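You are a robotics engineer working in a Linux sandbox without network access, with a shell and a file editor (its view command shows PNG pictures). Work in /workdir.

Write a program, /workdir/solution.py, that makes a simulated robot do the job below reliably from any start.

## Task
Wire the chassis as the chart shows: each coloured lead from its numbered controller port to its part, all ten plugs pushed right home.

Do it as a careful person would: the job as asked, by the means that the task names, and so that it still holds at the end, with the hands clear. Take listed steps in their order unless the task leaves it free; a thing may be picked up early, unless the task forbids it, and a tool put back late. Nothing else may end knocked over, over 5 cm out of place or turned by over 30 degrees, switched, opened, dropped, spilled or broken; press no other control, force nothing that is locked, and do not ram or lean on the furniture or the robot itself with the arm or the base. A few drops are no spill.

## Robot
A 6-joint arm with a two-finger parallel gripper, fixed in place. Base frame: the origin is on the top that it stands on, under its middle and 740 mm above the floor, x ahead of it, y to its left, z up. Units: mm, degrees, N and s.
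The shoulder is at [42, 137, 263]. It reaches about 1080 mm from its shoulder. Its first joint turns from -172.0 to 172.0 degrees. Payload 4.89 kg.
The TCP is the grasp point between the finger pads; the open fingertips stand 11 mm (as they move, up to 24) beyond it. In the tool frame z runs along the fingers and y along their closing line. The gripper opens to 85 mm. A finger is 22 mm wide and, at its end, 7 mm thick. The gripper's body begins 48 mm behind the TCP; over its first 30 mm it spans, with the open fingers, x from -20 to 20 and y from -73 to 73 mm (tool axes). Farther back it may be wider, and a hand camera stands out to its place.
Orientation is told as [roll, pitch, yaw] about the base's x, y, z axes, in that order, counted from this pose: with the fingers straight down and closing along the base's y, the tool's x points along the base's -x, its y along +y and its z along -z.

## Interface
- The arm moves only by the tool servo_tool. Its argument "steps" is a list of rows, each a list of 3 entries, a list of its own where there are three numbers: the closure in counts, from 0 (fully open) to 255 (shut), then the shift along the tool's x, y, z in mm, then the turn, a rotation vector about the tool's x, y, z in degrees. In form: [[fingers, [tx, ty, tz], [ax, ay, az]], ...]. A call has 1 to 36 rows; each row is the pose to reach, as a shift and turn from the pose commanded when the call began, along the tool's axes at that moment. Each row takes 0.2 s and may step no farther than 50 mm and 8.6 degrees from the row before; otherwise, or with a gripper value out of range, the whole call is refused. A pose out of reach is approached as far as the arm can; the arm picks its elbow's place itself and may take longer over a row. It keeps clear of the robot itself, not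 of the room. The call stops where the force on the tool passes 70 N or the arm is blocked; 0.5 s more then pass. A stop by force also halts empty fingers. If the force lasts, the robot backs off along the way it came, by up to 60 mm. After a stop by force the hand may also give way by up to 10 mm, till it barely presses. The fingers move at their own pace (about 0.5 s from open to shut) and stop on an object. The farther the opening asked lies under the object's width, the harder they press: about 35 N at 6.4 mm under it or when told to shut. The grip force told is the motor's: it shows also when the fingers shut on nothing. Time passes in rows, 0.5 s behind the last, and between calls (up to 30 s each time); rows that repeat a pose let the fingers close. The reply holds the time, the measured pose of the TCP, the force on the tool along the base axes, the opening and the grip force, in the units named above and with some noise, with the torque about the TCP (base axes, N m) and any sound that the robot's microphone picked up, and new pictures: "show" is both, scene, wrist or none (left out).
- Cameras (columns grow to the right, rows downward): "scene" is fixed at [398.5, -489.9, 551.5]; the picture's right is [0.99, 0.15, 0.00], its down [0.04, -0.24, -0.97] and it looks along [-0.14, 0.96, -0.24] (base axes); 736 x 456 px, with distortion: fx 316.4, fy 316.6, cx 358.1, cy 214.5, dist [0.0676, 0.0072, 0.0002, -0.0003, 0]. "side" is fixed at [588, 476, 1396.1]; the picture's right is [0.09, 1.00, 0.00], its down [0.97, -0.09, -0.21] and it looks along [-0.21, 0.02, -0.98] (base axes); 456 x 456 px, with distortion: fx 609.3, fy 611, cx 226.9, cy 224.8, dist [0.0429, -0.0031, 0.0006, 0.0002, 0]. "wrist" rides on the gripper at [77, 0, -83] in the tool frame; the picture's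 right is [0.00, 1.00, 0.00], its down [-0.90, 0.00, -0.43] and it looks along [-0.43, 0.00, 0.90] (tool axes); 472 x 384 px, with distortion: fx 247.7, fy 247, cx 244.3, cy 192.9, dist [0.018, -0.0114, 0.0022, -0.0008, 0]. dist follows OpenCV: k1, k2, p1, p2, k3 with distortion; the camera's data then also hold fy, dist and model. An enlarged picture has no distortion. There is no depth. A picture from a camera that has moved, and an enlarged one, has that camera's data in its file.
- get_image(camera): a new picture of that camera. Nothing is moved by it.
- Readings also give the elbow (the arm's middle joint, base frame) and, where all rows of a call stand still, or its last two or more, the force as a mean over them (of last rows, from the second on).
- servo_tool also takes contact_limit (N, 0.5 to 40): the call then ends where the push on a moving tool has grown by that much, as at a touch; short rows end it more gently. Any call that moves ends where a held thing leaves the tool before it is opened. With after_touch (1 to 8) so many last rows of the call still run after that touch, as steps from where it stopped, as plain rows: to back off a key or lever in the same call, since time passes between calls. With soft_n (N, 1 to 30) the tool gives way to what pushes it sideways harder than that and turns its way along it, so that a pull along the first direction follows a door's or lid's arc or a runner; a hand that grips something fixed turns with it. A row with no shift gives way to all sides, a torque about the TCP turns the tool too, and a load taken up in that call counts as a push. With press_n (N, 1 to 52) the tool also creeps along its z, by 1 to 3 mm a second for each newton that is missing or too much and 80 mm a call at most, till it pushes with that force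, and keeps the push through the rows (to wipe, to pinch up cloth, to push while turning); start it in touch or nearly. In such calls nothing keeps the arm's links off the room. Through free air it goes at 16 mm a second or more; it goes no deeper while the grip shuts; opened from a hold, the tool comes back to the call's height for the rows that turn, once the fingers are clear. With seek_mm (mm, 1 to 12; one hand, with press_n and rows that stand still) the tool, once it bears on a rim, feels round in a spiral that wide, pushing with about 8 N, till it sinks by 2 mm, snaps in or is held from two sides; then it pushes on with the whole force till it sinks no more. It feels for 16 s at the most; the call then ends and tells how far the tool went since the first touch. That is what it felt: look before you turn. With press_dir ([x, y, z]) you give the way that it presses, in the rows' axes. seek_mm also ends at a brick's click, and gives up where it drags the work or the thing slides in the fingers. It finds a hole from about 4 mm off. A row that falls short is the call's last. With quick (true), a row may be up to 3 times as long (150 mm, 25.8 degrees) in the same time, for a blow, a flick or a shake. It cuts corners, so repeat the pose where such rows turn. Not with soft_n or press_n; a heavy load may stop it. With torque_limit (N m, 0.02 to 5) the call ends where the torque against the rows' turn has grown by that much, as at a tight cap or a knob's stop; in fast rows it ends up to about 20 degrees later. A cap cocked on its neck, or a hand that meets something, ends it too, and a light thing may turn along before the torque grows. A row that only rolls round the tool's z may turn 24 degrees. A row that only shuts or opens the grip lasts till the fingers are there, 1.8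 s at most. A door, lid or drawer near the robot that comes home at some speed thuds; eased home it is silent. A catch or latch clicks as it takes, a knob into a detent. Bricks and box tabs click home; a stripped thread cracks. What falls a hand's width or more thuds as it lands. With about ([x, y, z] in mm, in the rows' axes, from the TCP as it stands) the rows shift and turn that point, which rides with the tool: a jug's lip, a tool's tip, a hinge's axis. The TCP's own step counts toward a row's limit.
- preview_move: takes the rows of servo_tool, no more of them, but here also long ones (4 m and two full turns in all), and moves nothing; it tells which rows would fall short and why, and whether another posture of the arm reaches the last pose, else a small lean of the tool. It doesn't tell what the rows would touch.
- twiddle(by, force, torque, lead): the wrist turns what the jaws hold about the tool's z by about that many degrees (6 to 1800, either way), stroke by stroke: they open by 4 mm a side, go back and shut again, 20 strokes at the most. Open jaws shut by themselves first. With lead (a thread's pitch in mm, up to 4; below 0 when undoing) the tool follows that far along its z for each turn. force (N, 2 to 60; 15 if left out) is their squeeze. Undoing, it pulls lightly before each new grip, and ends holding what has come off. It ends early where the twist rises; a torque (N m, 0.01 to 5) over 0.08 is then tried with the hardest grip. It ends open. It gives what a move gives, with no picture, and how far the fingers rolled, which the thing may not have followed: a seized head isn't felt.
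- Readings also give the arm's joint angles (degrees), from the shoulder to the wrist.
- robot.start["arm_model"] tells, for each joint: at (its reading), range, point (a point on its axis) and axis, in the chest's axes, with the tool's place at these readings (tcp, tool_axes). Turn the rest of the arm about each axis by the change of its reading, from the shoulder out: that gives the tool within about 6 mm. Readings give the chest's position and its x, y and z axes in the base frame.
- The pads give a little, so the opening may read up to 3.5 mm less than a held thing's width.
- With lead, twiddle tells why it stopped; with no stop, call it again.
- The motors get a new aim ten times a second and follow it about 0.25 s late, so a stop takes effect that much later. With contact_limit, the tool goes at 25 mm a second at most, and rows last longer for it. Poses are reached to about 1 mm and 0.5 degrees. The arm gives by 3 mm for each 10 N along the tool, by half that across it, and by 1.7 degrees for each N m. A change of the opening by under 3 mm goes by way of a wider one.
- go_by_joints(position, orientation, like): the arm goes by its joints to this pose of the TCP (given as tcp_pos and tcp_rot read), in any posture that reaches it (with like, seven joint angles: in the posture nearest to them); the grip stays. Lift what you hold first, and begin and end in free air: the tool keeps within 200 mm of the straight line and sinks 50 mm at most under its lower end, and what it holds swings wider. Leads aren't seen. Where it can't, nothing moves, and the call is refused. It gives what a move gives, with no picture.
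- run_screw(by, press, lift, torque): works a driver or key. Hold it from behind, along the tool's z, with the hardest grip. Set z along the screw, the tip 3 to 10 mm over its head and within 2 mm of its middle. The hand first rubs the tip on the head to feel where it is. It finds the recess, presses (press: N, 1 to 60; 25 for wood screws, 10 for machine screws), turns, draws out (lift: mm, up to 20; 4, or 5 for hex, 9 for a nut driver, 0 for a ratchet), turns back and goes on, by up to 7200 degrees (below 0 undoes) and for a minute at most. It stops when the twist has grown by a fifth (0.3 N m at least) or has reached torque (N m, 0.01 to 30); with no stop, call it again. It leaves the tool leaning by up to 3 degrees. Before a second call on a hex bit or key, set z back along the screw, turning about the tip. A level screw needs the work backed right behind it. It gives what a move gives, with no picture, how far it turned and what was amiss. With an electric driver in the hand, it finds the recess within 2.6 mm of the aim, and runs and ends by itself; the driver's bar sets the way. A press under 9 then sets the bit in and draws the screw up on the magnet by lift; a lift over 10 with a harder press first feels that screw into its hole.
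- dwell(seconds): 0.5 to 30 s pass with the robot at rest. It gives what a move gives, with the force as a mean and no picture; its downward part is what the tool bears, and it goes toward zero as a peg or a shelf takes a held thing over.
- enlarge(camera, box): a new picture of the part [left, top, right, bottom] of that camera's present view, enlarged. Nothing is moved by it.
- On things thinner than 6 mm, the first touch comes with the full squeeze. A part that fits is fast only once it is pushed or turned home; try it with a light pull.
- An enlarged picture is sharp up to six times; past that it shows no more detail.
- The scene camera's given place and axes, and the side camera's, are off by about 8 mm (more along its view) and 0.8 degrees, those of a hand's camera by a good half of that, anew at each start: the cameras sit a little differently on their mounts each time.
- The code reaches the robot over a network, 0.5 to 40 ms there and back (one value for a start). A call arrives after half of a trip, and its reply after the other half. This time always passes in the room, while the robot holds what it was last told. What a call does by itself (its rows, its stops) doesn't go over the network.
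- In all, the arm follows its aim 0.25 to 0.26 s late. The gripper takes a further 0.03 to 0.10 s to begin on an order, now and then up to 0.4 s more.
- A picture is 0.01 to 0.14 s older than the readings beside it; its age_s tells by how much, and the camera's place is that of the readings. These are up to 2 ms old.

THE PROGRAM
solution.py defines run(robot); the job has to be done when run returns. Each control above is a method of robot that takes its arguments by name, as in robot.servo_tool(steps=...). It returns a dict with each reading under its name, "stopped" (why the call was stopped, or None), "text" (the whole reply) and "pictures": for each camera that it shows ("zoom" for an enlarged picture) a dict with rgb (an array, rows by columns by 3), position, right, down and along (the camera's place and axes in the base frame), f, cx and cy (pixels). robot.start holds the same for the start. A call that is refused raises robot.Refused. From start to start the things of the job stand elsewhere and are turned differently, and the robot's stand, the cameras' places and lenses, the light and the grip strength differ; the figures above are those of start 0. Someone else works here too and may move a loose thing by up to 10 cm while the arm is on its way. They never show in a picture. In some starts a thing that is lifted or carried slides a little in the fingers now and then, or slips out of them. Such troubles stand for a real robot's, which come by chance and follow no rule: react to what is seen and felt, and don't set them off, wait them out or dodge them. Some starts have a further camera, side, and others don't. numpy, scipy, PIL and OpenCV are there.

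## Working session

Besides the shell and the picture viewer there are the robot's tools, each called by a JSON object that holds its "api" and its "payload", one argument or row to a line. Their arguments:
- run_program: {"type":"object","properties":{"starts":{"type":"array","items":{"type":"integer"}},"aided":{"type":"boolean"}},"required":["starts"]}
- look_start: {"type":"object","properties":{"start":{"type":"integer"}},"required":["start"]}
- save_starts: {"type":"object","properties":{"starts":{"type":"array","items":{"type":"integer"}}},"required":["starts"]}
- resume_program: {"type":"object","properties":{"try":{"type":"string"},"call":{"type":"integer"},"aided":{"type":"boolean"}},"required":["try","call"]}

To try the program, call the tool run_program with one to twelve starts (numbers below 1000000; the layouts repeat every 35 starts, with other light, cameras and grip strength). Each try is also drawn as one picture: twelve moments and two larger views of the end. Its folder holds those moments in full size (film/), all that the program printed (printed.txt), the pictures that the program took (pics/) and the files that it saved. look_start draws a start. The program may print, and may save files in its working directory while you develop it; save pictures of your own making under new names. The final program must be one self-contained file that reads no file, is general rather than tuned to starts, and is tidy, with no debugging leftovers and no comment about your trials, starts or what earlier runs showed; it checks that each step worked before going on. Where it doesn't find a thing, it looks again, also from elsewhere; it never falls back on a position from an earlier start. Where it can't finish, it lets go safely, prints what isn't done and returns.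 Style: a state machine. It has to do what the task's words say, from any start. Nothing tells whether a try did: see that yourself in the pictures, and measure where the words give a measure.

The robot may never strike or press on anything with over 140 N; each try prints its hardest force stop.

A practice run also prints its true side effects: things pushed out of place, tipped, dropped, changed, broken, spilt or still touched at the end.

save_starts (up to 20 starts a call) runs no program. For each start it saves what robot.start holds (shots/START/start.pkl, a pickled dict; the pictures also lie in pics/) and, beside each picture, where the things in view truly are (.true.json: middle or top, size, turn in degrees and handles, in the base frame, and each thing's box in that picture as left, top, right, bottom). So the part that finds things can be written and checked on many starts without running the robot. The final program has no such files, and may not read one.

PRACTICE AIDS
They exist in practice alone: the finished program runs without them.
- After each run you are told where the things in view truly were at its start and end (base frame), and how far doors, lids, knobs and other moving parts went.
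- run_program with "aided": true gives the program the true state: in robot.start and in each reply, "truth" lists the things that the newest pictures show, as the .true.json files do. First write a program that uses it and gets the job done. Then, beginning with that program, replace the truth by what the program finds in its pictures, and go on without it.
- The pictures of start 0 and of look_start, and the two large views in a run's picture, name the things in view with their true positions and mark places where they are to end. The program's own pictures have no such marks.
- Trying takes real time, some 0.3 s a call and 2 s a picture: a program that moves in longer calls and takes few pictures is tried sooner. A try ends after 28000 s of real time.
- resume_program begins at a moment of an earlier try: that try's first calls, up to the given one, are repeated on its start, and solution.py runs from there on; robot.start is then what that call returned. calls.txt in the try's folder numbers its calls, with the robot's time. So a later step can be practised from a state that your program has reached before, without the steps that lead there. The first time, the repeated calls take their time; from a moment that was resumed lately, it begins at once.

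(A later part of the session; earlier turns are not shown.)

{"api": "run_program", "payload": {
  "starts": [85,88,81,82,80,72,79,83,87,90,77,73],
  "aided": true
}}

```text
start 85: the program ran to its end; ended at 1109 s after 585 calls; force stops 0; side effects: none; picture: runs/024_start85/film.png
truly, at the start (base frame, mm): yellow lead middle [363.0, 633.0, 6.0]; yellow plug middle [274.0, 651.0, 7.0], turned 56.0 degrees; yellow plug middle [311.0, 710.0, 7.0], turned 57.0 degrees; black lead middle [424.0, 414.0, 3.0]; black plug middle [312.0, 386.0, 7.0], turned 76.0 degrees; black plug middle [339.0, 493.0, 7.0], turned 76.0 degrees; red lead middle [399.0, 513.0, 5.0]; red plug middle [290.0, 426.0, 7.0], turned 93.0 degrees; red plug middle [282.0, 581.0, 8.0], turned 98.0 degrees; white lead middle [349.0, 280.0, 3.0]; white plug middle [261.0, 246.0, 7.0], turned 89.0 degrees; white plug middle [262.0, 316.0, 7.0], turned 90.0 degrees; blue lead middle [382.0, 859.0, 3.0]; blue plug middle [301.0, 793.0, 7.0], turned 107.0 degrees; blue plug middle [278.0, 870.0, 7.0], turned 107.0 degrees; wiring chart middle [-35.0, 555.0, 133.0], turned 84.0 degrees
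truly, at the end (base frame, mm): yellow lead middle [309.0, 384.0, 31.0]; yellow plug middle [228.0, 338.0, 48.0], turned 91.0 degrees; yellow plug middle [228.0, 426.0, 49.0], turned 91.0 degrees; black lead middle [319.0, 357.0, 30.0]; black plug middle [230.0, 256.0, 48.0], turned 91.0 degrees; black plug middle [230.0, 462.0, 49.0], turned 90.0 degrees; red lead middle [309.0, 633.0, 37.0]; red plug middle [230.0, 499.0, 47.0], turned 92.0 degrees; red plug middle [229.0, 790.0, 48.0], turned -92.0 degrees; white lead middle [311.0, 579.0, 33.0]; white plug middle [228.0, 533.0, 47.0], turned 87.0 degrees; white plug middle [228.0, 640.0, 48.0], turned 87.0 degrees; blue lead middle [317.0, 642.0, 30.0]; blue plug middle [228.0, 570.0, 48.0], turned 91.0 degrees; blue plug middle [228.0, 711.0, 48.0], turned 89.0 degrees
5 setbacks; ['     !! All ten plugs are home.'] 1850 s

start 88: the program ran to its end; ended at 766 s after 371 calls; force stops 0; side effects: none; picture: runs/024_start88/film.png
truly, at the start (base frame, mm): yellow lead middle [441.0, 612.0, 3.0]; yellow plug middle [360.0, 569.0, 7.0], turned 96.0 degrees; yellow plug middle [352.0, 638.0, 7.0], turned 96.0 degrees; black lead middle [454.0, 389.0, 5.0]; black plug middle [350.0, 342.0, 7.0], turned 85.0 degrees; black plug middle [356.0, 452.0, 7.0], turned 86.0 degrees; red lead middle [399.0, 390.0, 3.0]; red plug middle [263.0, 362.0, 7.0], turned 67.0 degrees; red plug middle [327.0, 509.0, 7.0], turned 67.0 degrees; white lead middle [352.0, 205.0, 3.0]; white plug middle [268.0, 162.0, 7.0], turned 95.0 degrees; white plug middle [262.0, 232.0, 7.0], turned 95.0 degrees; blue lead middle [384.0, 858.0, 3.0]; blue plug middle [330.0, 769.0, 7.0], turned 126.0 degrees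; blue plug middle [283.0, 834.0, 7.0], turned 126.0 degrees; wiring chart middle [-75.0, 534.0, 133.0], turned 89.0 degrees
truly, at the end (base frame, mm): yellow lead middle [311.0, 382.0, 35.0]; yellow plug middle [228.0, 338.0, 49.0], turned 90.0 degrees; yellow plug middle [228.0, 426.0, 49.0], turned 90.0 degrees; black lead middle [308.0, 383.0, 32.0]; black plug middle [229.0, 256.0, 48.0], turned 91.0 degrees; black plug middle [230.0, 463.0, 49.0], turned 92.0 degrees; red lead middle [301.0, 617.0, 39.0]; red plug middle [230.0, 497.0, 48.0], turned 89.0 degrees; red plug middle [229.0, 790.0, 48.0], turned 87.0 degrees; white lead middle [313.0, 589.0, 39.0]; white plug middle [227.0, 534.0, 48.0], turned 90.0 degrees; white plug middle [227.0, 641.0, 48.0], turned 90.0 degrees; blue lead middle [317.0, 640.0, 27.0]; blue plug middle [227.0, 570.0, 48.0], turned 91.0 degrees; blue plug middle [228.0, 711.0, 48.0], turned 90.0 degrees
1 setbacks; ['     !! All ten plugs are home.'] 1316 s

start 81: the program ran to its end; ended at 708 s after 339 calls; force stops 0; side effects: none; picture: runs/024_start81/film.png
truly, at the start (base frame, mm): yellow lead middle [363.0, 705.0, 3.0]; yellow plug middle [298.0, 639.0, 7.0], turned 113.0 degrees; yellow plug middle [271.0, 704.0, 7.0], turned 113.0 degrees; black lead middle [357.0, 293.0, 3.0]; black plug middle [249.0, 249.0, 7.0], turned 84.0 degrees; black plug middle [261.0, 359.0, 7.0], turned 84.0 degrees; red lead middle [427.0, 450.0, 3.0]; red plug middle [292.0, 417.0, 7.0], turned 69.0 degrees; red plug middle [351.0, 566.0, 7.0], turned 69.0 degrees; white lead middle [351.0, 107.0, 3.0]; white plug middle [257.0, 116.0, 7.0], turned 63.0 degrees; white plug middle [289.0, 178.0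, 7.0], turned 63.0 degrees; blue lead middle [448.0, 849.0, 3.0]; blue plug middle [366.0, 785.0, 7.0], turned 105.0 degrees; blue plug middle [345.0, 862.0, 7.0], turned 105.0 degrees
truly, at the end (base frame, mm): yellow lead middle [309.0, 382.0, 35.0]; yellow plug middle [227.0, 338.0, 48.0], turned 90.0 degrees; yellow plug middle [227.0, 426.0, 49.0], turned 90.0 degrees; black lead middle [318.0, 359.0, 31.0]; black plug middle [229.0, 256.0, 48.0], turned 90.0 degrees; black plug middle [229.0, 462.0, 49.0], turned 90.0 degrees; red lead middle [317.0, 645.0, 27.0]; red plug middle [228.0, 498.0, 48.0], turned 91.0 degrees; red plug middle [228.0, 791.0, 49.0], turned 90.0 degrees; white lead middle [311.0, 587.0, 36.0]; white plug middle [227.0, 534.0, 49.0], turned 89.0 degrees; white plug middle [226.0, 641.0, 48.0], turned 89.0 degrees; blue lead middle [318.0, 640.0, 37.0]; blue plug middle [227.0, 570.0, 48.0], turned 89.0 degrees; blue plug middle [226.0, 711.0, 49.0], turned 90.0 degrees
0 setbacks; ['     !! All ten plugs are home.'] 1140 s

start 82: the program ran to its end; ended at 720 s after 342 calls; force stops 0; side effects: none; picture: runs/024_start82/film.png
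truly, at the start (base frame, mm): yellow lead middle [450.0, 563.0, 3.0]; yellow plug middle [358.0, 573.0, 7.0], turned 61.0 degrees; yellow plug middle [392.0, 635.0, 7.0], turned 61.0 degrees; black lead middle [393.0, 341.0, 3.0]; black plug middle [305.0, 273.0, 7.0], turned 100.0 degrees; black plug middle [278.0, 380.0, 7.0], turned 95.0 degrees; red lead middle [390.0, 366.0, 4.0]; red plug middle [259.0, 321.0, 7.0], turned 73.0 degrees; red plug middle [302.0, 475.0, 7.0], turned 74.0 degrees; white lead middle [375.0, 220.0, 3.0]; white plug middle [299.0, 164.0, 7.0], turned 105.0 degrees; white plug middle [281.0, 232.0, 7.0], turned 105.0 degrees; blue lead middle [377.0, 831.0, 3.0]; blue plug middle [275.0, 813.0, 7.0], turned 78.0 degrees; blue plug middle [292.0, 891.0, 7.0], turned 78.0 degrees; wiring chart middle [-48.0, 466.0, 133.0], turned 86.0 degrees
truly, at the end (base frame, mm): yellow lead middle [311.0, 382.0, 36.0]; yellow plug middle [228.0, 338.0, 49.0], turned 90.0 degrees; yellow plug middle [228.0, 426.0, 49.0], turned 90.0 degrees; black lead middle [320.0, 359.0, 33.0]; black plug middle [229.0, 256.0, 49.0], turned 90.0 degrees; black plug middle [230.0, 462.0, 49.0], turned 90.0 degrees; red lead middle [315.0, 644.0, 22.0]; red plug middle [229.0, 498.0, 49.0], turned 90.0 degrees; red plug middle [229.0, 791.0, 49.0], turned 89.0 degrees; white lead middle [313.0, 587.0, 38.0]; white plug middle [228.0, 534.0, 49.0], turned 91.0 degrees; white plug middle [227.0, 641.0, 48.0], turned 90.0 degrees; blue lead middle [319.0, 640.0, 34.0]; blue plug middle [228.0, 570.0, 48.0], turned 91.0 degrees; blue plug middle [228.0, 710.0, 49.0], turned 88.0 degrees
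0 setbacks; ['     !! All ten plugs are home.'] 1204 s

start 80: the program ran to its end; ended at 766 s after 375 calls; force stops 0; side effects: none; picture: runs/024_start80/film.png
truly, at the start (base frame, mm): yellow lead middle [410.0, 622.0, 6.0]; yellow plug middle [320.0, 641.0, 7.0], turned 56.0 degrees; yellow plug middle [358.0, 699.0, 7.0], turned 56.0 degrees; black lead middle [407.0, 400.0, 3.0]; black plug middle [295.0, 371.0, 7.0], turned 76.0 degrees; black plug middle [321.0, 478.0, 7.0], turned 77.0 degrees; red lead middle [428.0, 530.0, 4.0]; red plug middle [335.0, 427.0, 7.0], turned 101.0 degrees; red plug middle [299.0, 584.0, 7.0], turned 103.0 degrees; white lead middle [397.0, 288.0, 3.0]; white plug middle [314.0, 243.0, 7.0], turned 96.0 degrees; white plug middle [306.0, 313.0, 7.0], turned 96.0 degrees; blue lead middle [454.0, 756.0, 3.0]; blue plug middle [350.0, 760.0, 7.0], turned 65.0 degrees; blue plug middle [383.0, 833.0, 7.0], turned 65.0 degrees
truly, at the end (base frame, mm): yellow lead middle [308.0, 373.0, 34.0]; yellow plug middle [226.0, 338.0, 48.0], turned 90.0 degrees; yellow plug middle [227.0, 426.0, 48.0], turned 89.0 degrees; black lead middle [316.0, 371.0, 32.0]; black plug middle [229.0, 256.0, 49.0], turned 91.0 degrees; black plug middle [228.0, 462.0, 49.0], turned 90.0 degrees; red lead middle [316.0, 644.0, 25.0]; red plug middle [228.0, 498.0, 48.0], turned 90.0 degrees; red plug middle [228.0, 791.0, 49.0], turned 89.0 degrees; white lead middle [310.0, 587.0, 32.0]; white plug middle [227.0, 534.0, 49.0], turned 89.0 degrees; white plug middle [226.0, 641.0, 48.0], turned 90.0 degrees; blue lead middle [318.0, 641.0, 35.0]; blue plug middle [226.0, 570.0, 49.0], turned 90.0 degrees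; blue plug middle [226.0, 711.0, 49.0], turned 90.0 degrees
0 setbacks; ['     !! All ten plugs are home.'] 1261 s

start 72: the program ran to its end; ended at 694 s after 351 calls; force stops 0; side effects: none; picture: runs/024_start72/film.png
truly, at the start (base frame, mm): yellow lead middle [351.0, 677.0, 3.0]; yellow plug middle [268.0, 636.0, 7.0], turned 94.0 degrees; yellow plug middle [263.0, 706.0, 7.0], turned 94.0 degrees; black lead middle [379.0, 488.0, 3.0]; black plug middle [308.0, 398.0, 7.0], turned 111.0 degrees; black plug middle [262.0, 498.0, 7.0], turned 114.0 degrees; red lead middle [374.0, 501.0, 5.0]; red plug middle [255.0, 439.0, 7.0], turned 83.0 degrees; red plug middle [267.0, 598.0, 7.0], turned 79.0 degrees; white lead middle [405.0, 216.0, 3.0]; white plug middle [320.0, 175.0, 7.0], turned 94.0 degrees; white plug middle [315.0, 245.0, 7.0], turned 94.0 degrees; blue lead middle [448.0, 764.0, 3.0]; blue plug middle [344.0, 752.0, 7.0], turned 74.0 degrees; blue plug middle [366.0, 829.0, 7.0], turned 74.0 degrees
truly, at the end (base frame, mm): yellow lead middle [309.0, 383.0, 34.0]; yellow plug middle [227.0, 338.0, 49.0], turned 90.0 degrees; yellow plug middle [227.0, 426.0, 49.0], turned 90.0 degrees; black lead middle [318.0, 358.0, 28.0]; black plug middle [229.0, 256.0, 48.0], turned 90.0 degrees; black plug middle [229.0, 462.0, 48.0], turned 90.0 degrees; red lead middle [316.0, 644.0, 26.0]; red plug middle [228.0, 498.0, 48.0], turned 91.0 degrees; red plug middle [228.0, 791.0, 49.0], turned 89.0 degrees; white lead middle [310.0, 586.0, 33.0]; white plug middle [227.0, 533.0, 49.0], turned 88.0 degrees; white plug middle [226.0, 641.0, 49.0], turned 90.0 degrees; blue lead middle [318.0, 640.0, 35.0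]; blue plug middle [227.0, 570.0, 49.0], turned 90.0 degrees; blue plug middle [227.0, 711.0, 49.0], turned 90.0 degrees
0 setbacks; ['     !! All ten plugs are home.'] 1187 s

start 79: the program ran to its end; ended at 777 s after 400 calls; force stops 0; side effects: none; picture: runs/024_start79/film.png
truly, at the start (base frame, mm): yellow lead middle [354.0, 736.0, 3.0]; yellow plug middle [293.0, 667.0, 7.0], turned 116.0 degrees; yellow plug middle [262.0, 730.0, 7.0], turned 116.0 degrees; black lead middle [373.0, 427.0, 3.0]; black plug middle [263.0, 391.0, 7.0], turned 81.0 degrees; black plug middle [281.0, 499.0, 7.0], turned 80.0 degrees; red lead middle [382.0, 559.0, 4.0]; red plug middle [289.0, 444.0, 7.0], turned 110.0 degrees; red plug middle [260.0, 606.0, 7.0], turned 109.0 degrees; white lead middle [356.0, 163.0, 3.0]; white plug middle [265.0, 141.0, 7.0], turned 82.0 degrees; white plug middle [274.0, 210.0, 7.0], turned 82.0 degrees; blue lead middle [389.0, 834.0, 3.0]; blue plug middle [288.0, 812.0, 7.0], turned 80.0 degrees; blue plug middle [302.0, 891.0, 7.0], turned 80.0 degrees; wiring chart middle [-18.0, 528.0, 133.0], turned 88.0 degrees
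truly, at the end (base frame, mm): yellow lead middle [310.0, 383.0, 34.0]; yellow plug middle [228.0, 338.0, 48.0], turned 91.0 degrees; yellow plug middle [228.0, 426.0, 49.0], turned 90.0 degrees; black lead middle [319.0, 359.0, 30.0]; black plug middle [230.0, 256.0, 49.0], turned 91.0 degrees; black plug middle [230.0, 462.0, 48.0], turned 90.0 degrees; red lead middle [317.0, 644.0, 26.0]; red plug middle [229.0, 498.0, 48.0], turned 90.0 degrees; red plug middle [229.0, 791.0, 49.0], turned 89.0 degrees; white lead middle [312.0, 587.0, 36.0]; white plug middle [228.0, 534.0, 49.0], turned 90.0 degrees; white plug middle [227.0, 641.0, 48.0], turned 90.0 degrees; blue lead middle [319.0, 641.0, 37.0]; blue plug middle [228.0, 570.0, 49.0], turned 90.0 degrees; blue plug middle [228.0, 711.0, 49.0], turned 90.0 degrees
1 setbacks; ['     !! All ten plugs are home.'] 1228 s

start 83: the program ran to its end; ended at 707 s after 374 calls; force stops 0; side effects: none; picture: runs/024_start83/film.png
truly, at the start (base frame, mm): yellow lead middle [371.0, 596.0, 3.0]; yellow plug middle [284.0, 565.0, 7.0], turned 87.0 degrees; yellow plug middle [287.0, 635.0, 7.0], turned 87.0 degrees; black lead middle [394.0, 344.0, 3.0]; black plug middle [311.0, 263.0, 7.0], turned 106.0 degrees; black plug middle [281.0, 369.0, 7.0], turned 106.0 degrees; red lead middle [399.0, 527.0, 4.0]; red plug middle [290.0, 440.0, 7.0], turned 93.0 degrees; red plug middle [282.0, 600.0, 7.0], turned 93.0 degrees; white lead middle [421.0, 193.0, 3.0]; white plug middle [337.0, 151.0, 7.0], turned 95.0 degrees; white plug middle [331.0, 221.0, 7.0], turned 95.0 degrees; blue lead middle [397.0, 807.0, 3.0]; blue plug middle [310.0, 750.0, 7.0], turned 100.0 degrees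; blue plug middle [295.0, 829.0, 7.0], turned 100.0 degrees; wiring chart middle [-22.0, 455.0, 133.0], turned 91.0 degrees
truly, at the end (base frame, mm): yellow lead middle [310.0, 382.0, 32.0]; yellow plug middle [228.0, 338.0, 49.0], turned 91.0 degrees; yellow plug middle [227.0, 426.0, 48.0], turned 90.0 degrees; black lead middle [319.0, 359.0, 29.0]; black plug middle [229.0, 256.0, 48.0], turned 90.0 degrees; black plug middle [230.0, 462.0, 49.0], turned 90.0 degrees; red lead middle [316.0, 643.0, 23.0]; red plug middle [230.0, 498.0, 48.0], turned 91.0 degrees; red plug middle [230.0, 790.0, 48.0], turned 89.0 degrees; white lead middle [313.0, 588.0, 37.0]; white plug middle [228.0, 534.0, 49.0], turned 90.0 degrees; white plug middle [228.0, 641.0, 48.0], turned 89.0 degrees; blue lead middle [319.0, 640.0, 38.0]; blue plug middle [228.0, 570.0, 49.0], turned 90.0 degrees; blue plug middle [228.0, 711.0, 49.0], turned 90.0 degrees
0 setbacks; ['     !! All ten plugs are home.'] 1141 s

start 87: the program ran to its end; ended at 739 s after 368 calls; force stops 0; side effects: none; picture: runs/024_start87/film.png
truly, at the start (base frame, mm): yellow lead middle [344.0, 731.0, 3.0]; yellow plug middle [289.0, 657.0, 7.0], turned 121.0 degrees; yellow plug middle [253.0, 717.0, 7.0], turned 121.0 degrees; black lead middle [349.0, 347.0, 4.0]; black plug middle [256.0, 283.0, 7.0], turned 97.0 degrees; black plug middle [242.0, 392.0, 7.0], turned 97.0 degrees; red lead middle [387.0, 540.0, 3.0]; red plug middle [300.0, 431.0, 7.0], turned 106.0 degrees; red plug middle [255.0, 585.0, 7.0], turned 106.0 degrees; white lead middle [434.0, 287.0, 3.0]; white plug middle [358.0, 231.0, 7.0], turned 105.0 degrees; white plug middle [340.0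, 298.0, 7.0], turned 105.0 degrees; blue lead middle [380.0, 824.0, 3.0]; blue plug middle [282.0, 787.0, 7.0], turned 88.0 degrees; blue plug middle [285.0, 867.0, 7.0], turned 88.0 degrees; wiring chart middle [-34.0, 529.0, 133.0], turned 94.0 degrees
truly, at the end (base frame, mm): yellow lead middle [309.0, 383.0, 34.0]; yellow plug middle [227.0, 338.0, 49.0], turned 90.0 degrees; yellow plug middle [227.0, 426.0, 49.0], turned 91.0 degrees; black lead middle [318.0, 351.0, 40.0]; black plug middle [229.0, 256.0, 49.0], turned 91.0 degrees; black plug middle [229.0, 461.0, 48.0], turned 88.0 degrees; red lead middle [315.0, 642.0, 23.0]; red plug middle [229.0, 498.0, 48.0], turned 90.0 degrees; red plug middle [228.0, 791.0, 49.0], turned 89.0 degrees; white lead middle [309.0, 588.0, 31.0]; white plug middle [227.0, 534.0, 49.0], turned 91.0 degrees; white plug middle [226.0, 641.0, 48.0], turned 90.0 degrees; blue lead middle [318.0, 641.0, 35.0]; blue plug middle [226.0, 570.0, 49.0], turned 90.0 degrees; blue plug middle [226.0, 711.0, 49.0], turned 90.0 degrees
1 setbacks; ['     !! All ten plugs are home.'] 1227 s

start 90: the program ran to its end; ended at 677 s after 340 calls; force stops 0; side effects: none; picture: runs/024_start90/film.png
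truly, at the start (base frame, mm): yellow lead middle [428.0, 713.0, 3.0]; yellow plug middle [377.0, 637.0, 7.0], turned 124.0 degrees; yellow plug middle [338.0, 694.0, 7.0], turned 124.0 degrees; black lead middle [441.0, 412.0, 4.0]; black plug middle [327.0, 392.0, 7.0], turned 72.0 degrees; black plug middle [361.0, 496.0, 7.0], turned 71.0 degrees; red lead middle [404.0, 536.0, 3.0]; red plug middle [297.0, 448.0, 7.0], turned 94.0 degrees; red plug middle [285.0, 608.0, 7.0], turned 94.0 degrees; white lead middle [398.0, 166.0, 3.0]; white plug middle [307.0, 143.0, 7.0], turned 82.0 degrees; white plug middle [316.0, 212.0, 7.0], turned 82.0 degrees; blue lead middle [374.0, 857.0, 3.0]; blue plug middle [319.0, 770.0, 7.0], turned 125.0 degrees; blue plug middle [273.0, 835.0, 7.0], turned 125.0 degrees
truly, at the end (base frame, mm): yellow lead middle [310.0, 382.0, 35.0]; yellow plug middle [228.0, 338.0, 49.0], turned 91.0 degrees; yellow plug middle [228.0, 426.0, 49.0], turned 90.0 degrees; black lead middle [319.0, 360.0, 29.0]; black plug middle [229.0, 256.0, 48.0], turned 91.0 degrees; black plug middle [229.0, 462.0, 48.0], turned 91.0 degrees; red lead middle [317.0, 640.0, 22.0]; red plug middle [230.0, 498.0, 48.0], turned 91.0 degrees; red plug middle [230.0, 790.0, 48.0], turned 88.0 degrees; white lead middle [313.0, 586.0, 36.0]; white plug middle [228.0, 534.0, 49.0], turned 90.0 degrees; white plug middle [228.0, 640.0, 48.0], turned 88.0 degrees; blue lead middle [319.0, 640.0, 37.0]; blue plug middle [228.0, 570.0, 49.0], turned 90.0 degrees; blue plug middle [228.0, 711.0, 49.0], turned 90.0 degrees
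0 setbacks; ['     !! All ten plugs are home.'] 1113 s

start 77: the program ran to its end; ended at 709 s after 352 calls; force stops 0; side effects: none; picture: runs/024_start77/film.png
truly, at the start (base frame, mm): yellow lead middle [358.0, 696.0, 3.0]; yellow plug middle [274.0, 657.0, 7.0], turned 93.0 degrees; yellow plug middle [271.0, 727.0, 7.0], turned 93.0 degrees; black lead middle [433.0, 443.0, 4.0]; black plug middle [327.0, 397.0, 7.0], turned 86.0 degrees; black plug middle [335.0, 506.0, 7.0], turned 84.0 degrees; red lead middle [399.0, 496.0, 3.0]; red plug middle [270.0, 445.0, 7.0], turned 76.0 degrees; red plug middle [308.0, 600.0, 7.0], turned 76.0 degrees; white lead middle [438.0, 188.0, 3.0]; white plug middle [354.0, 144.0, 7.0], turned 96.0 degrees; white plug middle [347.0, 214.0, 7.0], turned 96.0 degrees; blue lead middle [387.0, 883.0, 3.0]; blue plug middle [314.0, 809.0, 7.0], turned 113.0 degrees; blue plug middle [283.0, 883.0, 7.0], turned 113.0 degrees
truly, at the end (base frame, mm): yellow lead middle [310.0, 382.0, 34.0]; yellow plug middle [228.0, 338.0, 48.0], turned 90.0 degrees; yellow plug middle [228.0, 426.0, 49.0], turned 90.0 degrees; black lead middle [319.0, 360.0, 31.0]; black plug middle [230.0, 256.0, 48.0], turned 91.0 degrees; black plug middle [230.0, 462.0, 49.0], turned 91.0 degrees; red lead middle [316.0, 642.0, 23.0]; red plug middle [229.0, 498.0, 48.0], turned 90.0 degrees; red plug middle [229.0, 791.0, 49.0], turned 89.0 degrees; white lead middle [311.0, 587.0, 33.0]; white plug middle [228.0, 533.0, 49.0], turned 89.0 degrees; white plug middle [228.0, 641.0, 49.0], turned 90.0 degrees; blue lead middle [319.0, 641.0, 35.0]; blue plug middle [228.0, 570.0, 49.0], turned 90.0 degrees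; blue plug middle [227.0, 711.0, 49.0], turned 91.0 degrees
0 setbacks; ['     !! All ten plugs are home.'] 1158 s

start 73: the program ran to its end; ended at 740 s after 369 calls; force stops 0; side effects: none; picture: runs/024_start73/film.png
truly, at the start (base frame, mm): yellow lead middle [417.0, 683.0, 3.0]; yellow plug middle [334.0, 644.0, 7.0], turned 93.0 degrees; yellow plug middle [330.0, 713.0, 7.0], turned 93.0 degrees; black lead middle [457.0, 388.0, 4.0]; black plug middle [374.0, 307.0, 7.0], turned 106.0 degrees; black plug middle [344.0, 413.0, 7.0], turned 106.0 degrees; red lead middle [373.0, 460.0, 3.0]; red plug middle [258.0, 381.0, 7.0], turned 90.0 degrees; red plug middle [260.0, 541.0, 7.0], turned 89.0 degrees; white lead middle [416.0, 170.0, 3.0]; white plug middle [321.0, 172.0, 7.0], turned 67.0 degrees; white plug middle [349.0, 237.0, 7.0], turned 67.0 degrees; blue lead middle [400.0, 843.0, 3.0]; blue plug middle [309.0, 793.0, 7.0], turned 96.0 degrees; blue plug middle [300.0, 872.0, 7.0], turned 96.0 degrees
truly, at the end (base frame, mm): yellow lead middle [310.0, 383.0, 34.0]; yellow plug middle [228.0, 338.0, 48.0], turned 91.0 degrees; yellow plug middle [227.0, 426.0, 48.0], turned 90.0 degrees; black lead middle [319.0, 359.0, 30.0]; black plug middle [230.0, 256.0, 48.0], turned 91.0 degrees; black plug middle [230.0, 462.0, 49.0], turned 90.0 degrees; red lead middle [316.0, 642.0, 22.0]; red plug middle [230.0, 498.0, 48.0], turned 90.0 degrees; red plug middle [230.0, 791.0, 49.0], turned 89.0 degrees; white lead middle [311.0, 587.0, 33.0]; white plug middle [227.0, 534.0, 48.0], turned 90.0 degrees; white plug middle [228.0, 641.0, 49.0], turned 90.0 degrees; blue lead middle [319.0, 640.0, 35.0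]; blue plug middle [228.0, 570.0, 49.0], turned 90.0 degrees; blue plug middle [228.0, 711.0, 49.0], turned 89.0 degrees
0 setbacks; ['     !! All ten plugs are home.'] 1232 s
```

```bash
cd /workdir; grep -l LEANT runs/024_*/trace.txt; tools/t 024_start85 024_start88 024_start79 024_start87 | cut -c1-260
```

```text
024_start85: 3 SWITCH 
  t166 #86 1 yellow [432 502 7] y-117 p-5 r0| (-8, 1.8, -36, 0) free=0 esc=72 take w=16.9
  t224 #115 1 yellow [374 544 8] y-108 p-5 r1| (-8, 1.8, 0, 0) free=0 esc=38 take w=17.3
  t276 #143 1 yellow [342 559 9] y-103 p-10 r-1| (15, 1.8, 0, 28) esc=38 !! the fingers met something take w=29 [157 2: F [341 556 34]]
  5 DISPLAY POWER 
  t572 #295 SENSOR white [263 316 6] y-0 p-0 r0| roll=13 (8, 4.8, 0, -14) esc=12 take w=17.8 IN(no snap) gSENSOR=5.8 !! it is not right home reseat take w=17.2 IN
  4 FAN 2 
  t884 !! the fingers can't get at it #446 1 yellow [249 567 19] y-66 p-44 r3
  t901 !! the fingers can't get at it #458 1 yellow [250 568 20] y-65 p-45 r-11
  t919 #470 1 yellow [249 566 19 ] y-63 p-46 r8| ('by cable',) free=0 esc=75 take w=2.8
  t953 #491 1 yellow [307 553 19] y-74 p-27 r-13| (35, 1.8, -12, 0) esc=54 take w=17.1 !! it caught on something draw_out [506 5: F [329 535 40]]
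  t996 #516 1 yellow [315 552 14] y-75 p-19 r-15| ('by cable',) free=0 esc=75 take w=3.0
  1 
  t1082 ->check check finish !! All ten plugs are home.
024_start88: 3 FAN 
  t156 #87 2 black [324 448 8] y-20 p-4 r89| (15, 4.8, 0, 0) esc=12 !! the fingers met something take w=23 [95 7: F [332 446 39]]
  2 SWITCH 1 5 DISPLAY POWER SENSOR 4 
  t737 ->check check finish !! All ten plugs are home.
024_start79: FAN 2 3 SWITCH 
  t284 #152 1 yellow [412 532 13] y-94 p-19 r-55| take w=14.0 tip_over
  t331 #177 1 yellow [383 522 8] y-92 p-1 r-9| (15, 1.8, -12, 0) esc=12 take w=17.1 IN(no snap) g1=2.4 !! it is not right home reseat take w=17.2 IN
  POWER SENSOR 4 5 DISPLAY 
  t750 ->check check finish !! All ten plugs are home.
024_start87: 3 2 SWITCH 1 POWER SENSOR 
  t442 #211 4 white [415 447 9] y105 p0 r20| flip=1 (25, 1.8, 0, 0) take w=17.2 IN(no snap) g4=3.0 !! it is not right home reseat take w=17.0 IN
  FAN 5 DISPLAY 
  t712 ->check check finish !! All ten plugs are home.
```

View /workdir/runs/024_start85/film.png

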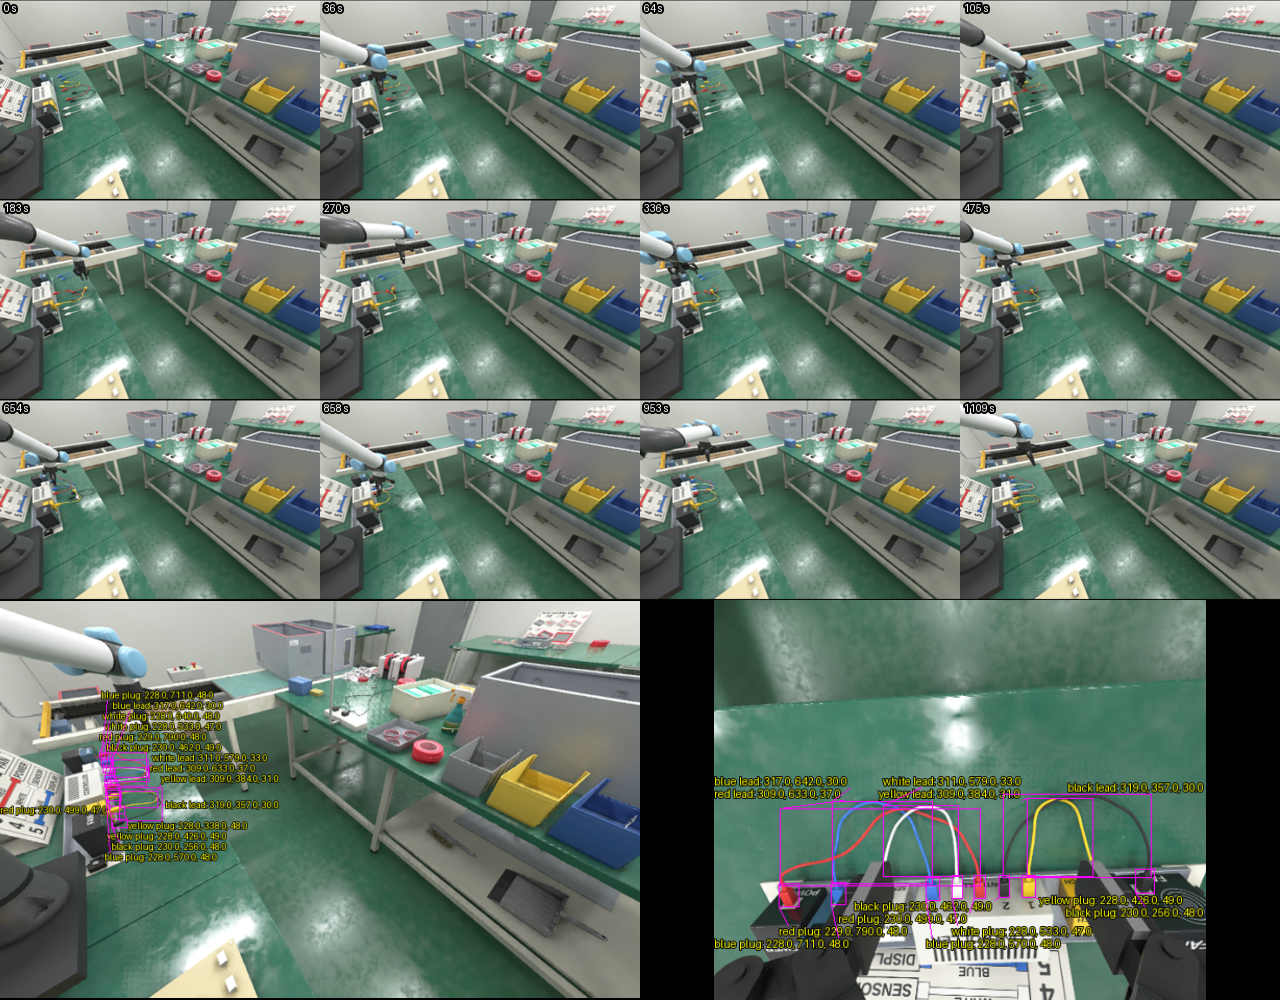

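```bash
cd /workdir; python tools/insp.py 024_start85:86 024_start85:115 024_start85:143 024_start88:87 2>&1 | tail -8
```

```text
024_start85:86 yellow [432. 502.   8.] -117 -5 0 ((-8, 1.8, -36, 0), False, array([-57.,  44.,   0.]), 24) 0.8 1.5s
024_start85:115 yellow [374. 544.   8.] -108 -5 1 ((-8, 1.8, 0, 0), False, array([-33.,  18.,   0.]), 24) 0.5 1.7s
024_start85:143 yellow [342. 559.  10.] -103 -10 -1 ((15, 1.8, 0, 28), True, array([ 28., -26.,   0.]), 24) 0.4 1.4s
024_start88:87 black [325. 449.   8.] -20 -4 89 ((15, 4.8, 0, 0), True, array([ -2., -12.,   0.]), 18) 0.5 2.2s
```

View /workdir/view/m.png

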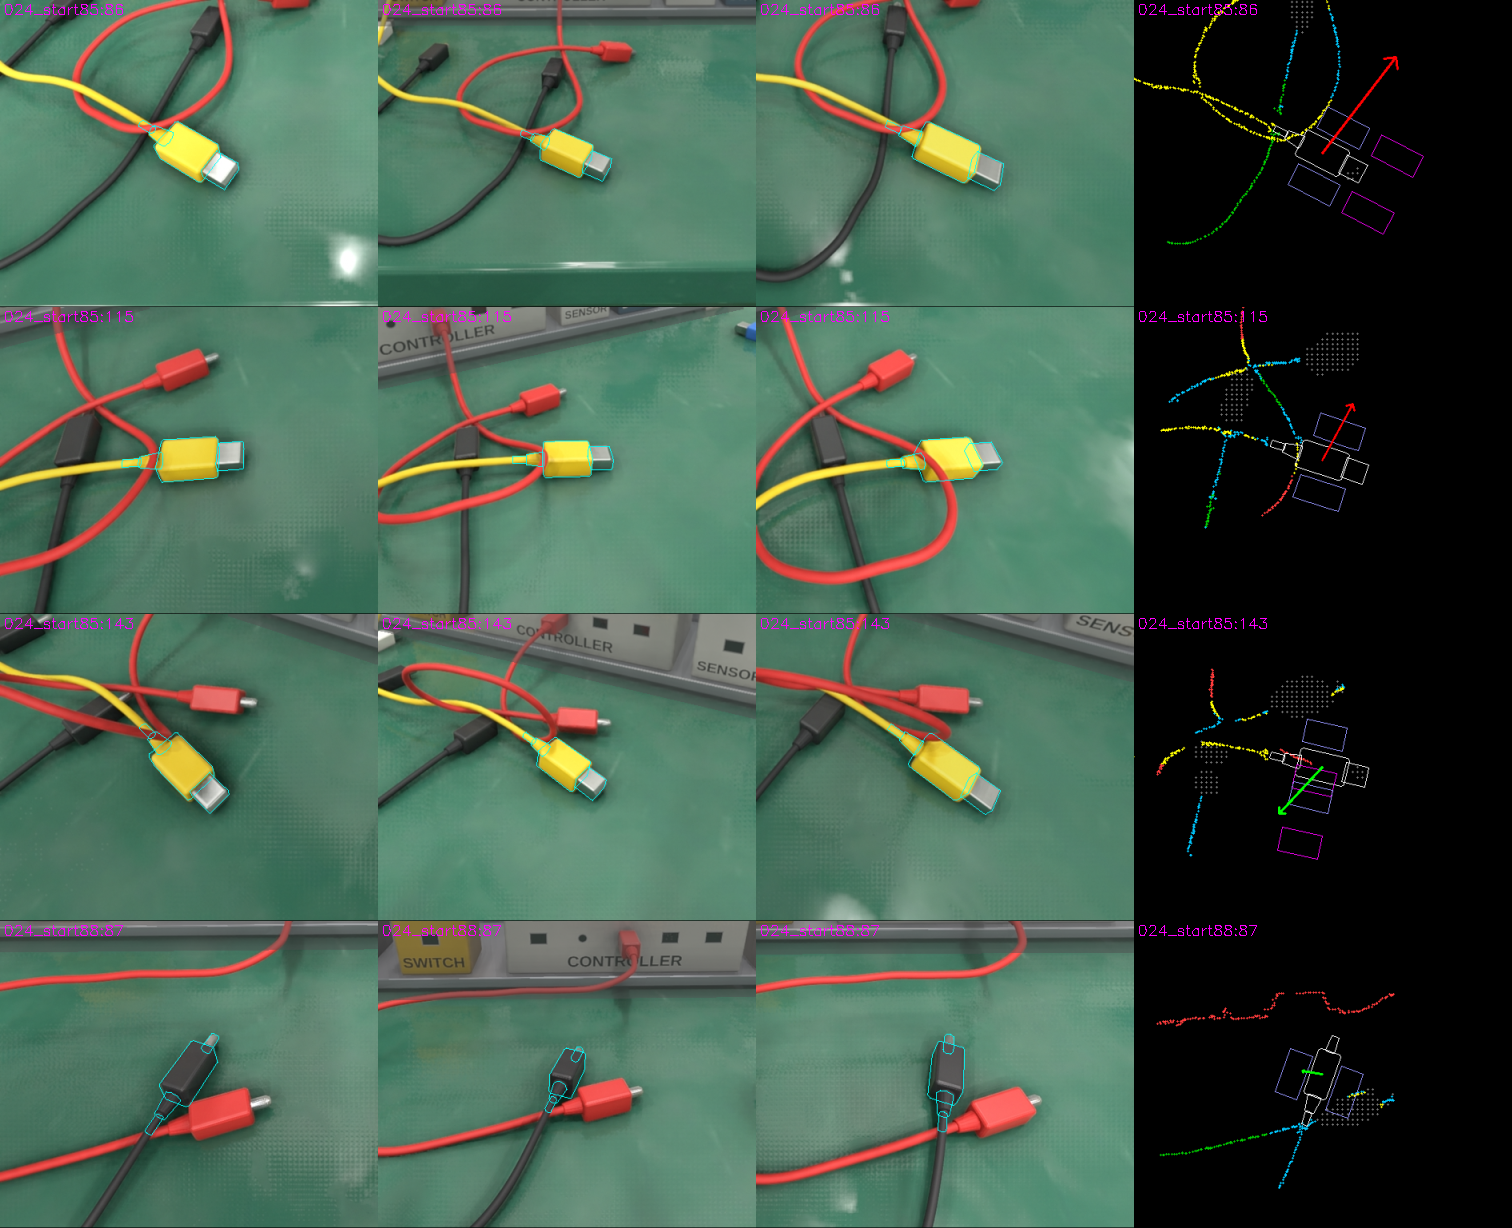

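```bash
cd /workdir; cp -r src src_024; cat src/c_cam.py src/d_chassis.py src/g_chart.py
```

```text
# ------------------------------------------------------------------ the camera

def axes_of(picture):
    return Rotation.from_matrix(np.array([picture["right"], picture["down"], picture["along"]]).T).as_matrix()


class Camera:
    """The wrist camera. `error` is how it sits off its given mount: a shift and a turn."""

    def __init__(self, robot, arm):
        self.robot, self.arm = robot, arm
        picture = robot.start["pictures"]["wrist"]
        self.given_axes = arm.pose.axes.T @ axes_of(picture)
        self.given_place = arm.pose.axes.T @ (picture["position"] - arm.pose.pos)
        self.lens = {key: value for key, value in picture.items() if key != "rgb"}
        self.height, self.width = picture["rgb"].shape[:2]
        self.set_error(np.zeros(6))

    def set_error(self, error):
        self.error = error
        self.place = self.given_place + self.given_axes @ error[:3]
        self.axes = self.given_axes @ Rotation.from_rotvec(error[3:], degrees=True).as_matrix()

    def look(self):
        return View(self, self.arm.pose, self.robot.get_image(camera="wrist")["pictures"]["wrist"])

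    def look_at(self, point, zoom):
        """An enlarged picture round a point."""
        size = np.array([self.width, self.height])
        half = size / zoom / 2
        middle = np.clip(View(self, self.arm.pose, self.lens).project(point), half, size - half)
        box = [int(round(side)) for side in (*(middle - half), *(middle + half))]
        return View(self, self.arm.pose, self.robot.enlarge(camera="wrist", box=box)["pictures"]["zoom"])

    def pose_to_see(self, point, place, yaw, below=18.0):
        """The pose that puts the camera at a place, with a point so many degrees below the
        picture's middle, where the fingers don't hide it."""
        sight, back = self.axes[:, 2], place - point
        tilt = np.degrees(np.arctan2(back @ heading(yaw), back[2]) - np.arctan2(-sight[0], sight[2])) + below
        pose = Pose(np.zeros(3), yaw, tilt)
        return pose.shifted(place - pose.place(self.place))


class View:
    """A picture and the pose of the hand that it was taken from."""

    def __init__(self, camera, pose, picture):
        self.camera, self.pose, self.rgb = camera, pose, picture.get("rgb")
        self.tool = pose.axes if self.rgb is None else axes_of(picture) @ camera.given_axes.T
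        self.focal = np.array([picture["f"], picture.get("fy", picture["f"])])
        self.middle = np.array([picture["cx"], picture["cy"]]) - 0.5
        self.dist = np.array(picture.get("dist", np.zeros(5)), float)

    @property
    def place(self):
        return self.pose.pos + self.tool @ self.camera.place

    @property
    def axes(self):
        return self.tool @ self.camera.axes

    def depth(self, points):
        return (points - self.place) @ self.axes[:, 2]

    def sees(self, points):
        """Which points lie within the lens' field, or a little beyond it."""
        local = (points - self.place) @ self.axes
        return np.abs(local[..., :2]).max(axis=-1) < 1.5 * local[..., 2]

    def project(self, points):
        local = (points - self.place) @ self.axes
        flat = np.clip(local[..., :2] / np.maximum(local[..., 2:], 1.0), -1.6, 1.6)
        x, y = flat[..., 0], flat[..., 1]
        k1, k2, p1, p2, k3 = self.dist
        r2 = x * x + y * y
        gain = 1 + r2 * (k1 + r2 * (k2 + r2 * k3))
        bent = np.stack([x * gain + 2 * p1 * x * y + p2 * (r2 + 2 * x * x),
                         y * gain + 2 * p2 * x * y + p1 * (r2 + 2 * y * y)], axis=-1)
        return bent * self.focal + self.middle

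    def rays(self, pixels):
        flat = (np.asarray(pixels, float).reshape(-1, 1, 2) - self.middle) / self.focal
        flat = cv2.undistortPoints(flat, np.eye(3), self.dist).reshape(-1, 2)
        return np.c_[flat, np.ones(len(flat))] @ self.axes.T

    def on_plane(self, pixels, point, normal=UP):
        rays = self.rays(pixels)
        return self.place + rays * ((point - self.place) @ normal / (rays @ normal))[:, None]


# ------------------------------------------------------------------ the chassis

@dataclass(frozen=True)
class Chassis:
    """`origin` is the mouth of port 3; the sockets face toward `yaw`."""
    origin: np.ndarray
    yaw: float

    @property
    def out(self):
        return heading(self.yaw)

    @property
    def along(self):
        return heading(self.yaw + 90)

    @property
    def bench(self):
        return self.origin[2] - SOCKET_HEIGHT

    def point(self, out, along, up):
        return self.origin + out * self.out + along * self.along + (up - SOCKET_HEIGHT) * UP

    def local(self, points):
        """How far the points lie before the front, along it, and above the bench."""
        return (points - self.origin) @ np.array([self.out, self.along, UP]).T + SOCKET_HEIGHT * UP

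    def socket(self, name):
        return self.origin + SOCKETS[name][0] * self.along

    def bulk(self):
        return [np.array([self.point(*corner) for corner in corners(box)]) for box in CHASSIS_BULK]


def find_holes(view):
    """Solid dark spots on a light ground, as (pixel, area in pixels)."""
    light = view.rgb.max(axis=2).astype(np.float32)
    size = 2 * int(view.focal[0] / 20) + 1
    ground = cv2.GaussianBlur(cv2.morphologyEx(light, cv2.MORPH_CLOSE, np.ones((size, size))), (0, 0), 1.0)
    shade = light / np.maximum(ground, 1.0)
    count, labels, boxes, _ = cv2.connectedComponentsWithStats(((shade < 0.6) & (ground > 70)).astype(np.uint8))
    holes = []
    for label in range(1, count):
        left, top, wide, high, area = boxes[label]
        inside = min(left, top) > 2 and left + wide < light.shape[1] - 2 and top + high < light.shape[0] - 2
        if not inside or area < 10 or max(wide, high) > 3 * min(wide, high):
            continue
        window = np.s_[top - 2:top + high + 2, left - 2:left + wide + 2]
        spot = (labels[window] == label).astype(np.uint8)
        hull = cv2.fillConvexPoly(spot.copy(), cv2.convexHull(cv2.findNonZero(spot)), 1)
        if area < 0.88 * hull.sum():
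            continue
        weight = np.clip((0.8 - shade[window]) / 0.35, 0, 1) * cv2.dilate(hull, np.ones((3, 3)))
        row, column = ndimage.center_of_mass(weight)
        holes.append((np.array([left - 2 + column, top - 2 + row]), float(weight.sum())))
    return holes


def match_holes(view, holes, chassis, within):
    """The holes that have the place and the size of a socket of this chassis, as {socket: pixel}."""
    if not holes:
        return {}
    pixels = np.array([pixel for pixel, _ in holes])
    points = view.on_plane(pixels, chassis.origin, chassis.out)
    slant = np.abs(view.rays(pixels) @ chassis.out)
    areas = np.array([area for _, area in holes]) * (view.depth(points) / view.focal[0]) ** 2 / slant
    found = {}
    for name, (_, kind) in SOCKETS.items():
        off = np.linalg.norm(points - chassis.socket(name), axis=1)
        off[np.abs(np.log(areas / HOLE_AREA[kind])) > 0.5] = np.inf
        if off.min() < within:
            found[name] = pixels[off.argmin()]
    return found


def guess_chassis(view):
    """The chassis whose row of sockets best explains the holes in this view, or None."""
    holes = [hole for hole in find_holes(view) if view.rays(hole[0])[0, 2] < -0.15]
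    if len(holes) < 5:
        return None
    points = view.on_plane([pixel for pixel, _ in holes], SOCKET_HEIGHT * UP)
    best, most = None, 4
        span = np.linalg.norm(b - a)
        yaw = wrap(np.degrees(np.arctan2(b[1] - a[1], b[0] - a[0])) - 90)
        if span < 100 or (view.place - a) @ heading(yaw) < 50:
            continue
        for (first, _), (second, _) in itertools.combinations(SOCKETS.values(), 2):
            if abs(span / (second - first) - 1) < 0.07:
                chassis = Chassis((a + b) / 2 - (first + second) / 2 * heading(yaw + 90), yaw)
                found = match_holes(view, holes, chassis, 7.0)
                if len(found) > most and {2, 3} <= set(found):
                    best, most = chassis, len(found)
    return best


def fit_chassis(camera, chassis, sightings):
    """Fit the chassis and the camera's mount to [(view, {socket: pixel})].
    Returns the chassis and the usual misfit in pixels."""
    def misfit(values):
        camera.set_error(values[4:].copy())
        trial = Chassis(values[:3], values[3])
        errors = [view.project(np.array([trial.socket(name) for name in found])) - np.array(list(found.values()))
                  for view, found in sightings if found]
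        doubt = np.r_[(values[2] - SOCKET_HEIGHT) / 1.5, values[4:7] / [3.0, 3.0, 7.0], values[7:] / 0.5]
        return np.r_[0.2 * doubt, np.concatenate(errors).ravel()]

    start = np.r_[chassis.origin, chassis.yaw, camera.error]
    values = least_squares(misfit, start, loss="soft_l1", f_scale=0.4).x
    return Chassis(values[:3], values[3]), float(np.median(np.abs(misfit(values)[7:])))


# ------------------------------------------------------------------ the chart

PORTS = [name for name in SOCKETS if isinstance(name, int)]
PARTS = [name for name in SOCKETS if isinstance(name, str)]


def chart_bars(shade):
    """The ends of the leads drawn on the chart, but for the white one: {colour: (left, right)}, or None."""
    red, green, blue = np.moveaxis(shade, 2, 0)
    masks = {"red": red > 1.6 * np.maximum(green, blue), "yellow": np.minimum(red, green) > 1.5 * blue,
             "blue": blue > 1.5 * red, "black": shade.max(axis=2) < 0.55}
    bars = []
    for colour, mask in masks.items():
        solid = cv2.morphologyEx(mask.astype(np.uint8), cv2.MORPH_OPEN, np.ones((4, 9)))
        count, labels = cv2.connectedComponents(solid)
        bars.append([])
        for label in range(1, count):
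            rows, columns = np.nonzero(labels == label)
            if np.ptp(columns) > max(70, 3.5 * np.ptp(rows)) and len(rows) < np.ptp(columns) ** 2 / 8:
                line = np.polyfit(columns, rows, 1)
                bars[-1].append(np.array([(end, np.polyval(line, end)) for end in (columns.min(), columns.max())]))
    for ends in itertools.product(*bars):
        ends = np.array(ends)
        lengths = np.linalg.norm(ends[:, 1] - ends[:, 0], axis=1)
        if np.ptp(lengths) < 0.25 * lengths.mean() and np.ptp(ends.mean(axis=1)[:, 0]) < 0.35 * lengths.mean():
            return dict(zip(masks, ends))
    return None


def word_pattern(ink):
    """The inked part of a picture, blurred and scaled so that words can be compared."""
    left, top, wide, high = cv2.boundingRect(ink)
    if min(wide, high) < 5:
        return np.zeros(96 * 16)
    pattern = cv2.resize(ink[top:top + high, left:left + wide].astype(np.float32), (96, 16), interpolation=cv2.INTER_AREA)
    pattern = cv2.GaussianBlur(pattern, (0, 0), sigmaX=1.8, sigmaY=1.2).ravel()
    return (pattern - pattern.mean()) / (np.linalg.norm(pattern - pattern.mean()) + 1e-6)


def printed(word):
    """The pattern of a word in plain, bold capitals."""
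    letters = []
    for letter in word:
        ink = cv2.putText(np.zeros((90, 100), np.uint8), letter, (10, 75), cv2.FONT_HERSHEY_SIMPLEX, 2.4, 1, 9)
        letters += [ink[:, ink.any(axis=0)], ink[:, :7] * 0]
    return word_pattern(np.hstack(letters))


def read_name(shade, frame, row):
    """How well each part's name fits the word at a row's end. `frame` takes (share of the drawn
    lead's length, row) to pixels."""
    shares, rows = np.meshgrid(np.linspace(1.02, 1.64, 220), row + np.linspace(-0.45, 0.45, 72))
    pixels = cv2.perspectiveTransform(np.dstack([shares, rows]), frame).astype(np.float32)
    ink = 1 - cv2.remap(shade.mean(axis=2), pixels, None, cv2.INTER_CUBIC, borderValue=1)
    solid = cv2.morphologyEx((ink > 0.55 * np.percentile(ink, 97)).astype(np.uint8), cv2.MORPH_OPEN, np.ones((4, 4)))
    _, labels, boxes, _ = cv2.connectedComponentsWithStats(solid)
    letters = (boxes[:, 3] > 22) & (boxes[:, 3] < 50) & (boxes[:, 1] > 5) & (boxes[:, 1] + boxes[:, 3] < 67)
    word = word_pattern(letters[labels].astype(np.uint8))
    return {part: float(word @ printed(part)) for part in PARTS}


def read_chart(rgb):
    """The chart's rows as (port, colour, part), from an upright picture; None unless they are plain to read."""
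    image = cv2.GaussianBlur(rgb.astype(np.float32), (0, 0), 0.5)
    paper = cv2.GaussianBlur(cv2.morphologyEx(image, cv2.MORPH_CLOSE, np.ones((31, 31))), (0, 0), 3)
    shade = (image + 4) / (paper + 4)
    bars = chart_bars(shade)
    if bars is None:
        return None
    drawn = sorted(bars, key=lambda colour: bars[colour][:, 1].sum())
    readings = []
    for white in range(len(PORTS)):
        colours = drawn[:white] + ["white"] + drawn[white:]
        marks = np.array([(end, colours.index(colour)) for colour in drawn for end in (0, 1)], float)
        ends = np.vstack([bars[colour] for colour in drawn])
        frame = cv2.findHomography(marks, ends)[0]
        if (frame is None or np.abs(cv2.perspectiveTransform(marks[None], frame)[0] - ends).max() > 4
                or any(LEADS[colour][0] != SOCKETS[port][1] for port, colour in zip(PORTS, colours))):
            continue
        fits = [read_name(shade, frame, row) for row in range(len(PORTS))]
        readings += [(sum(fit[part] for fit, part in zip(fits, parts)), list(zip(PORTS, colours, parts)))
                     for parts in itertools.permutations(PARTS)
                     if all(SOCKETS[port][1] == SOCKETS[part][1] for port, part in zip(PORTS, parts))]
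    readings.sort(key=lambda reading: -reading[0])
    return readings[0][1] if readings and readings[0][0] > max(2.0, readings[1][0] + 0.25) else None
```

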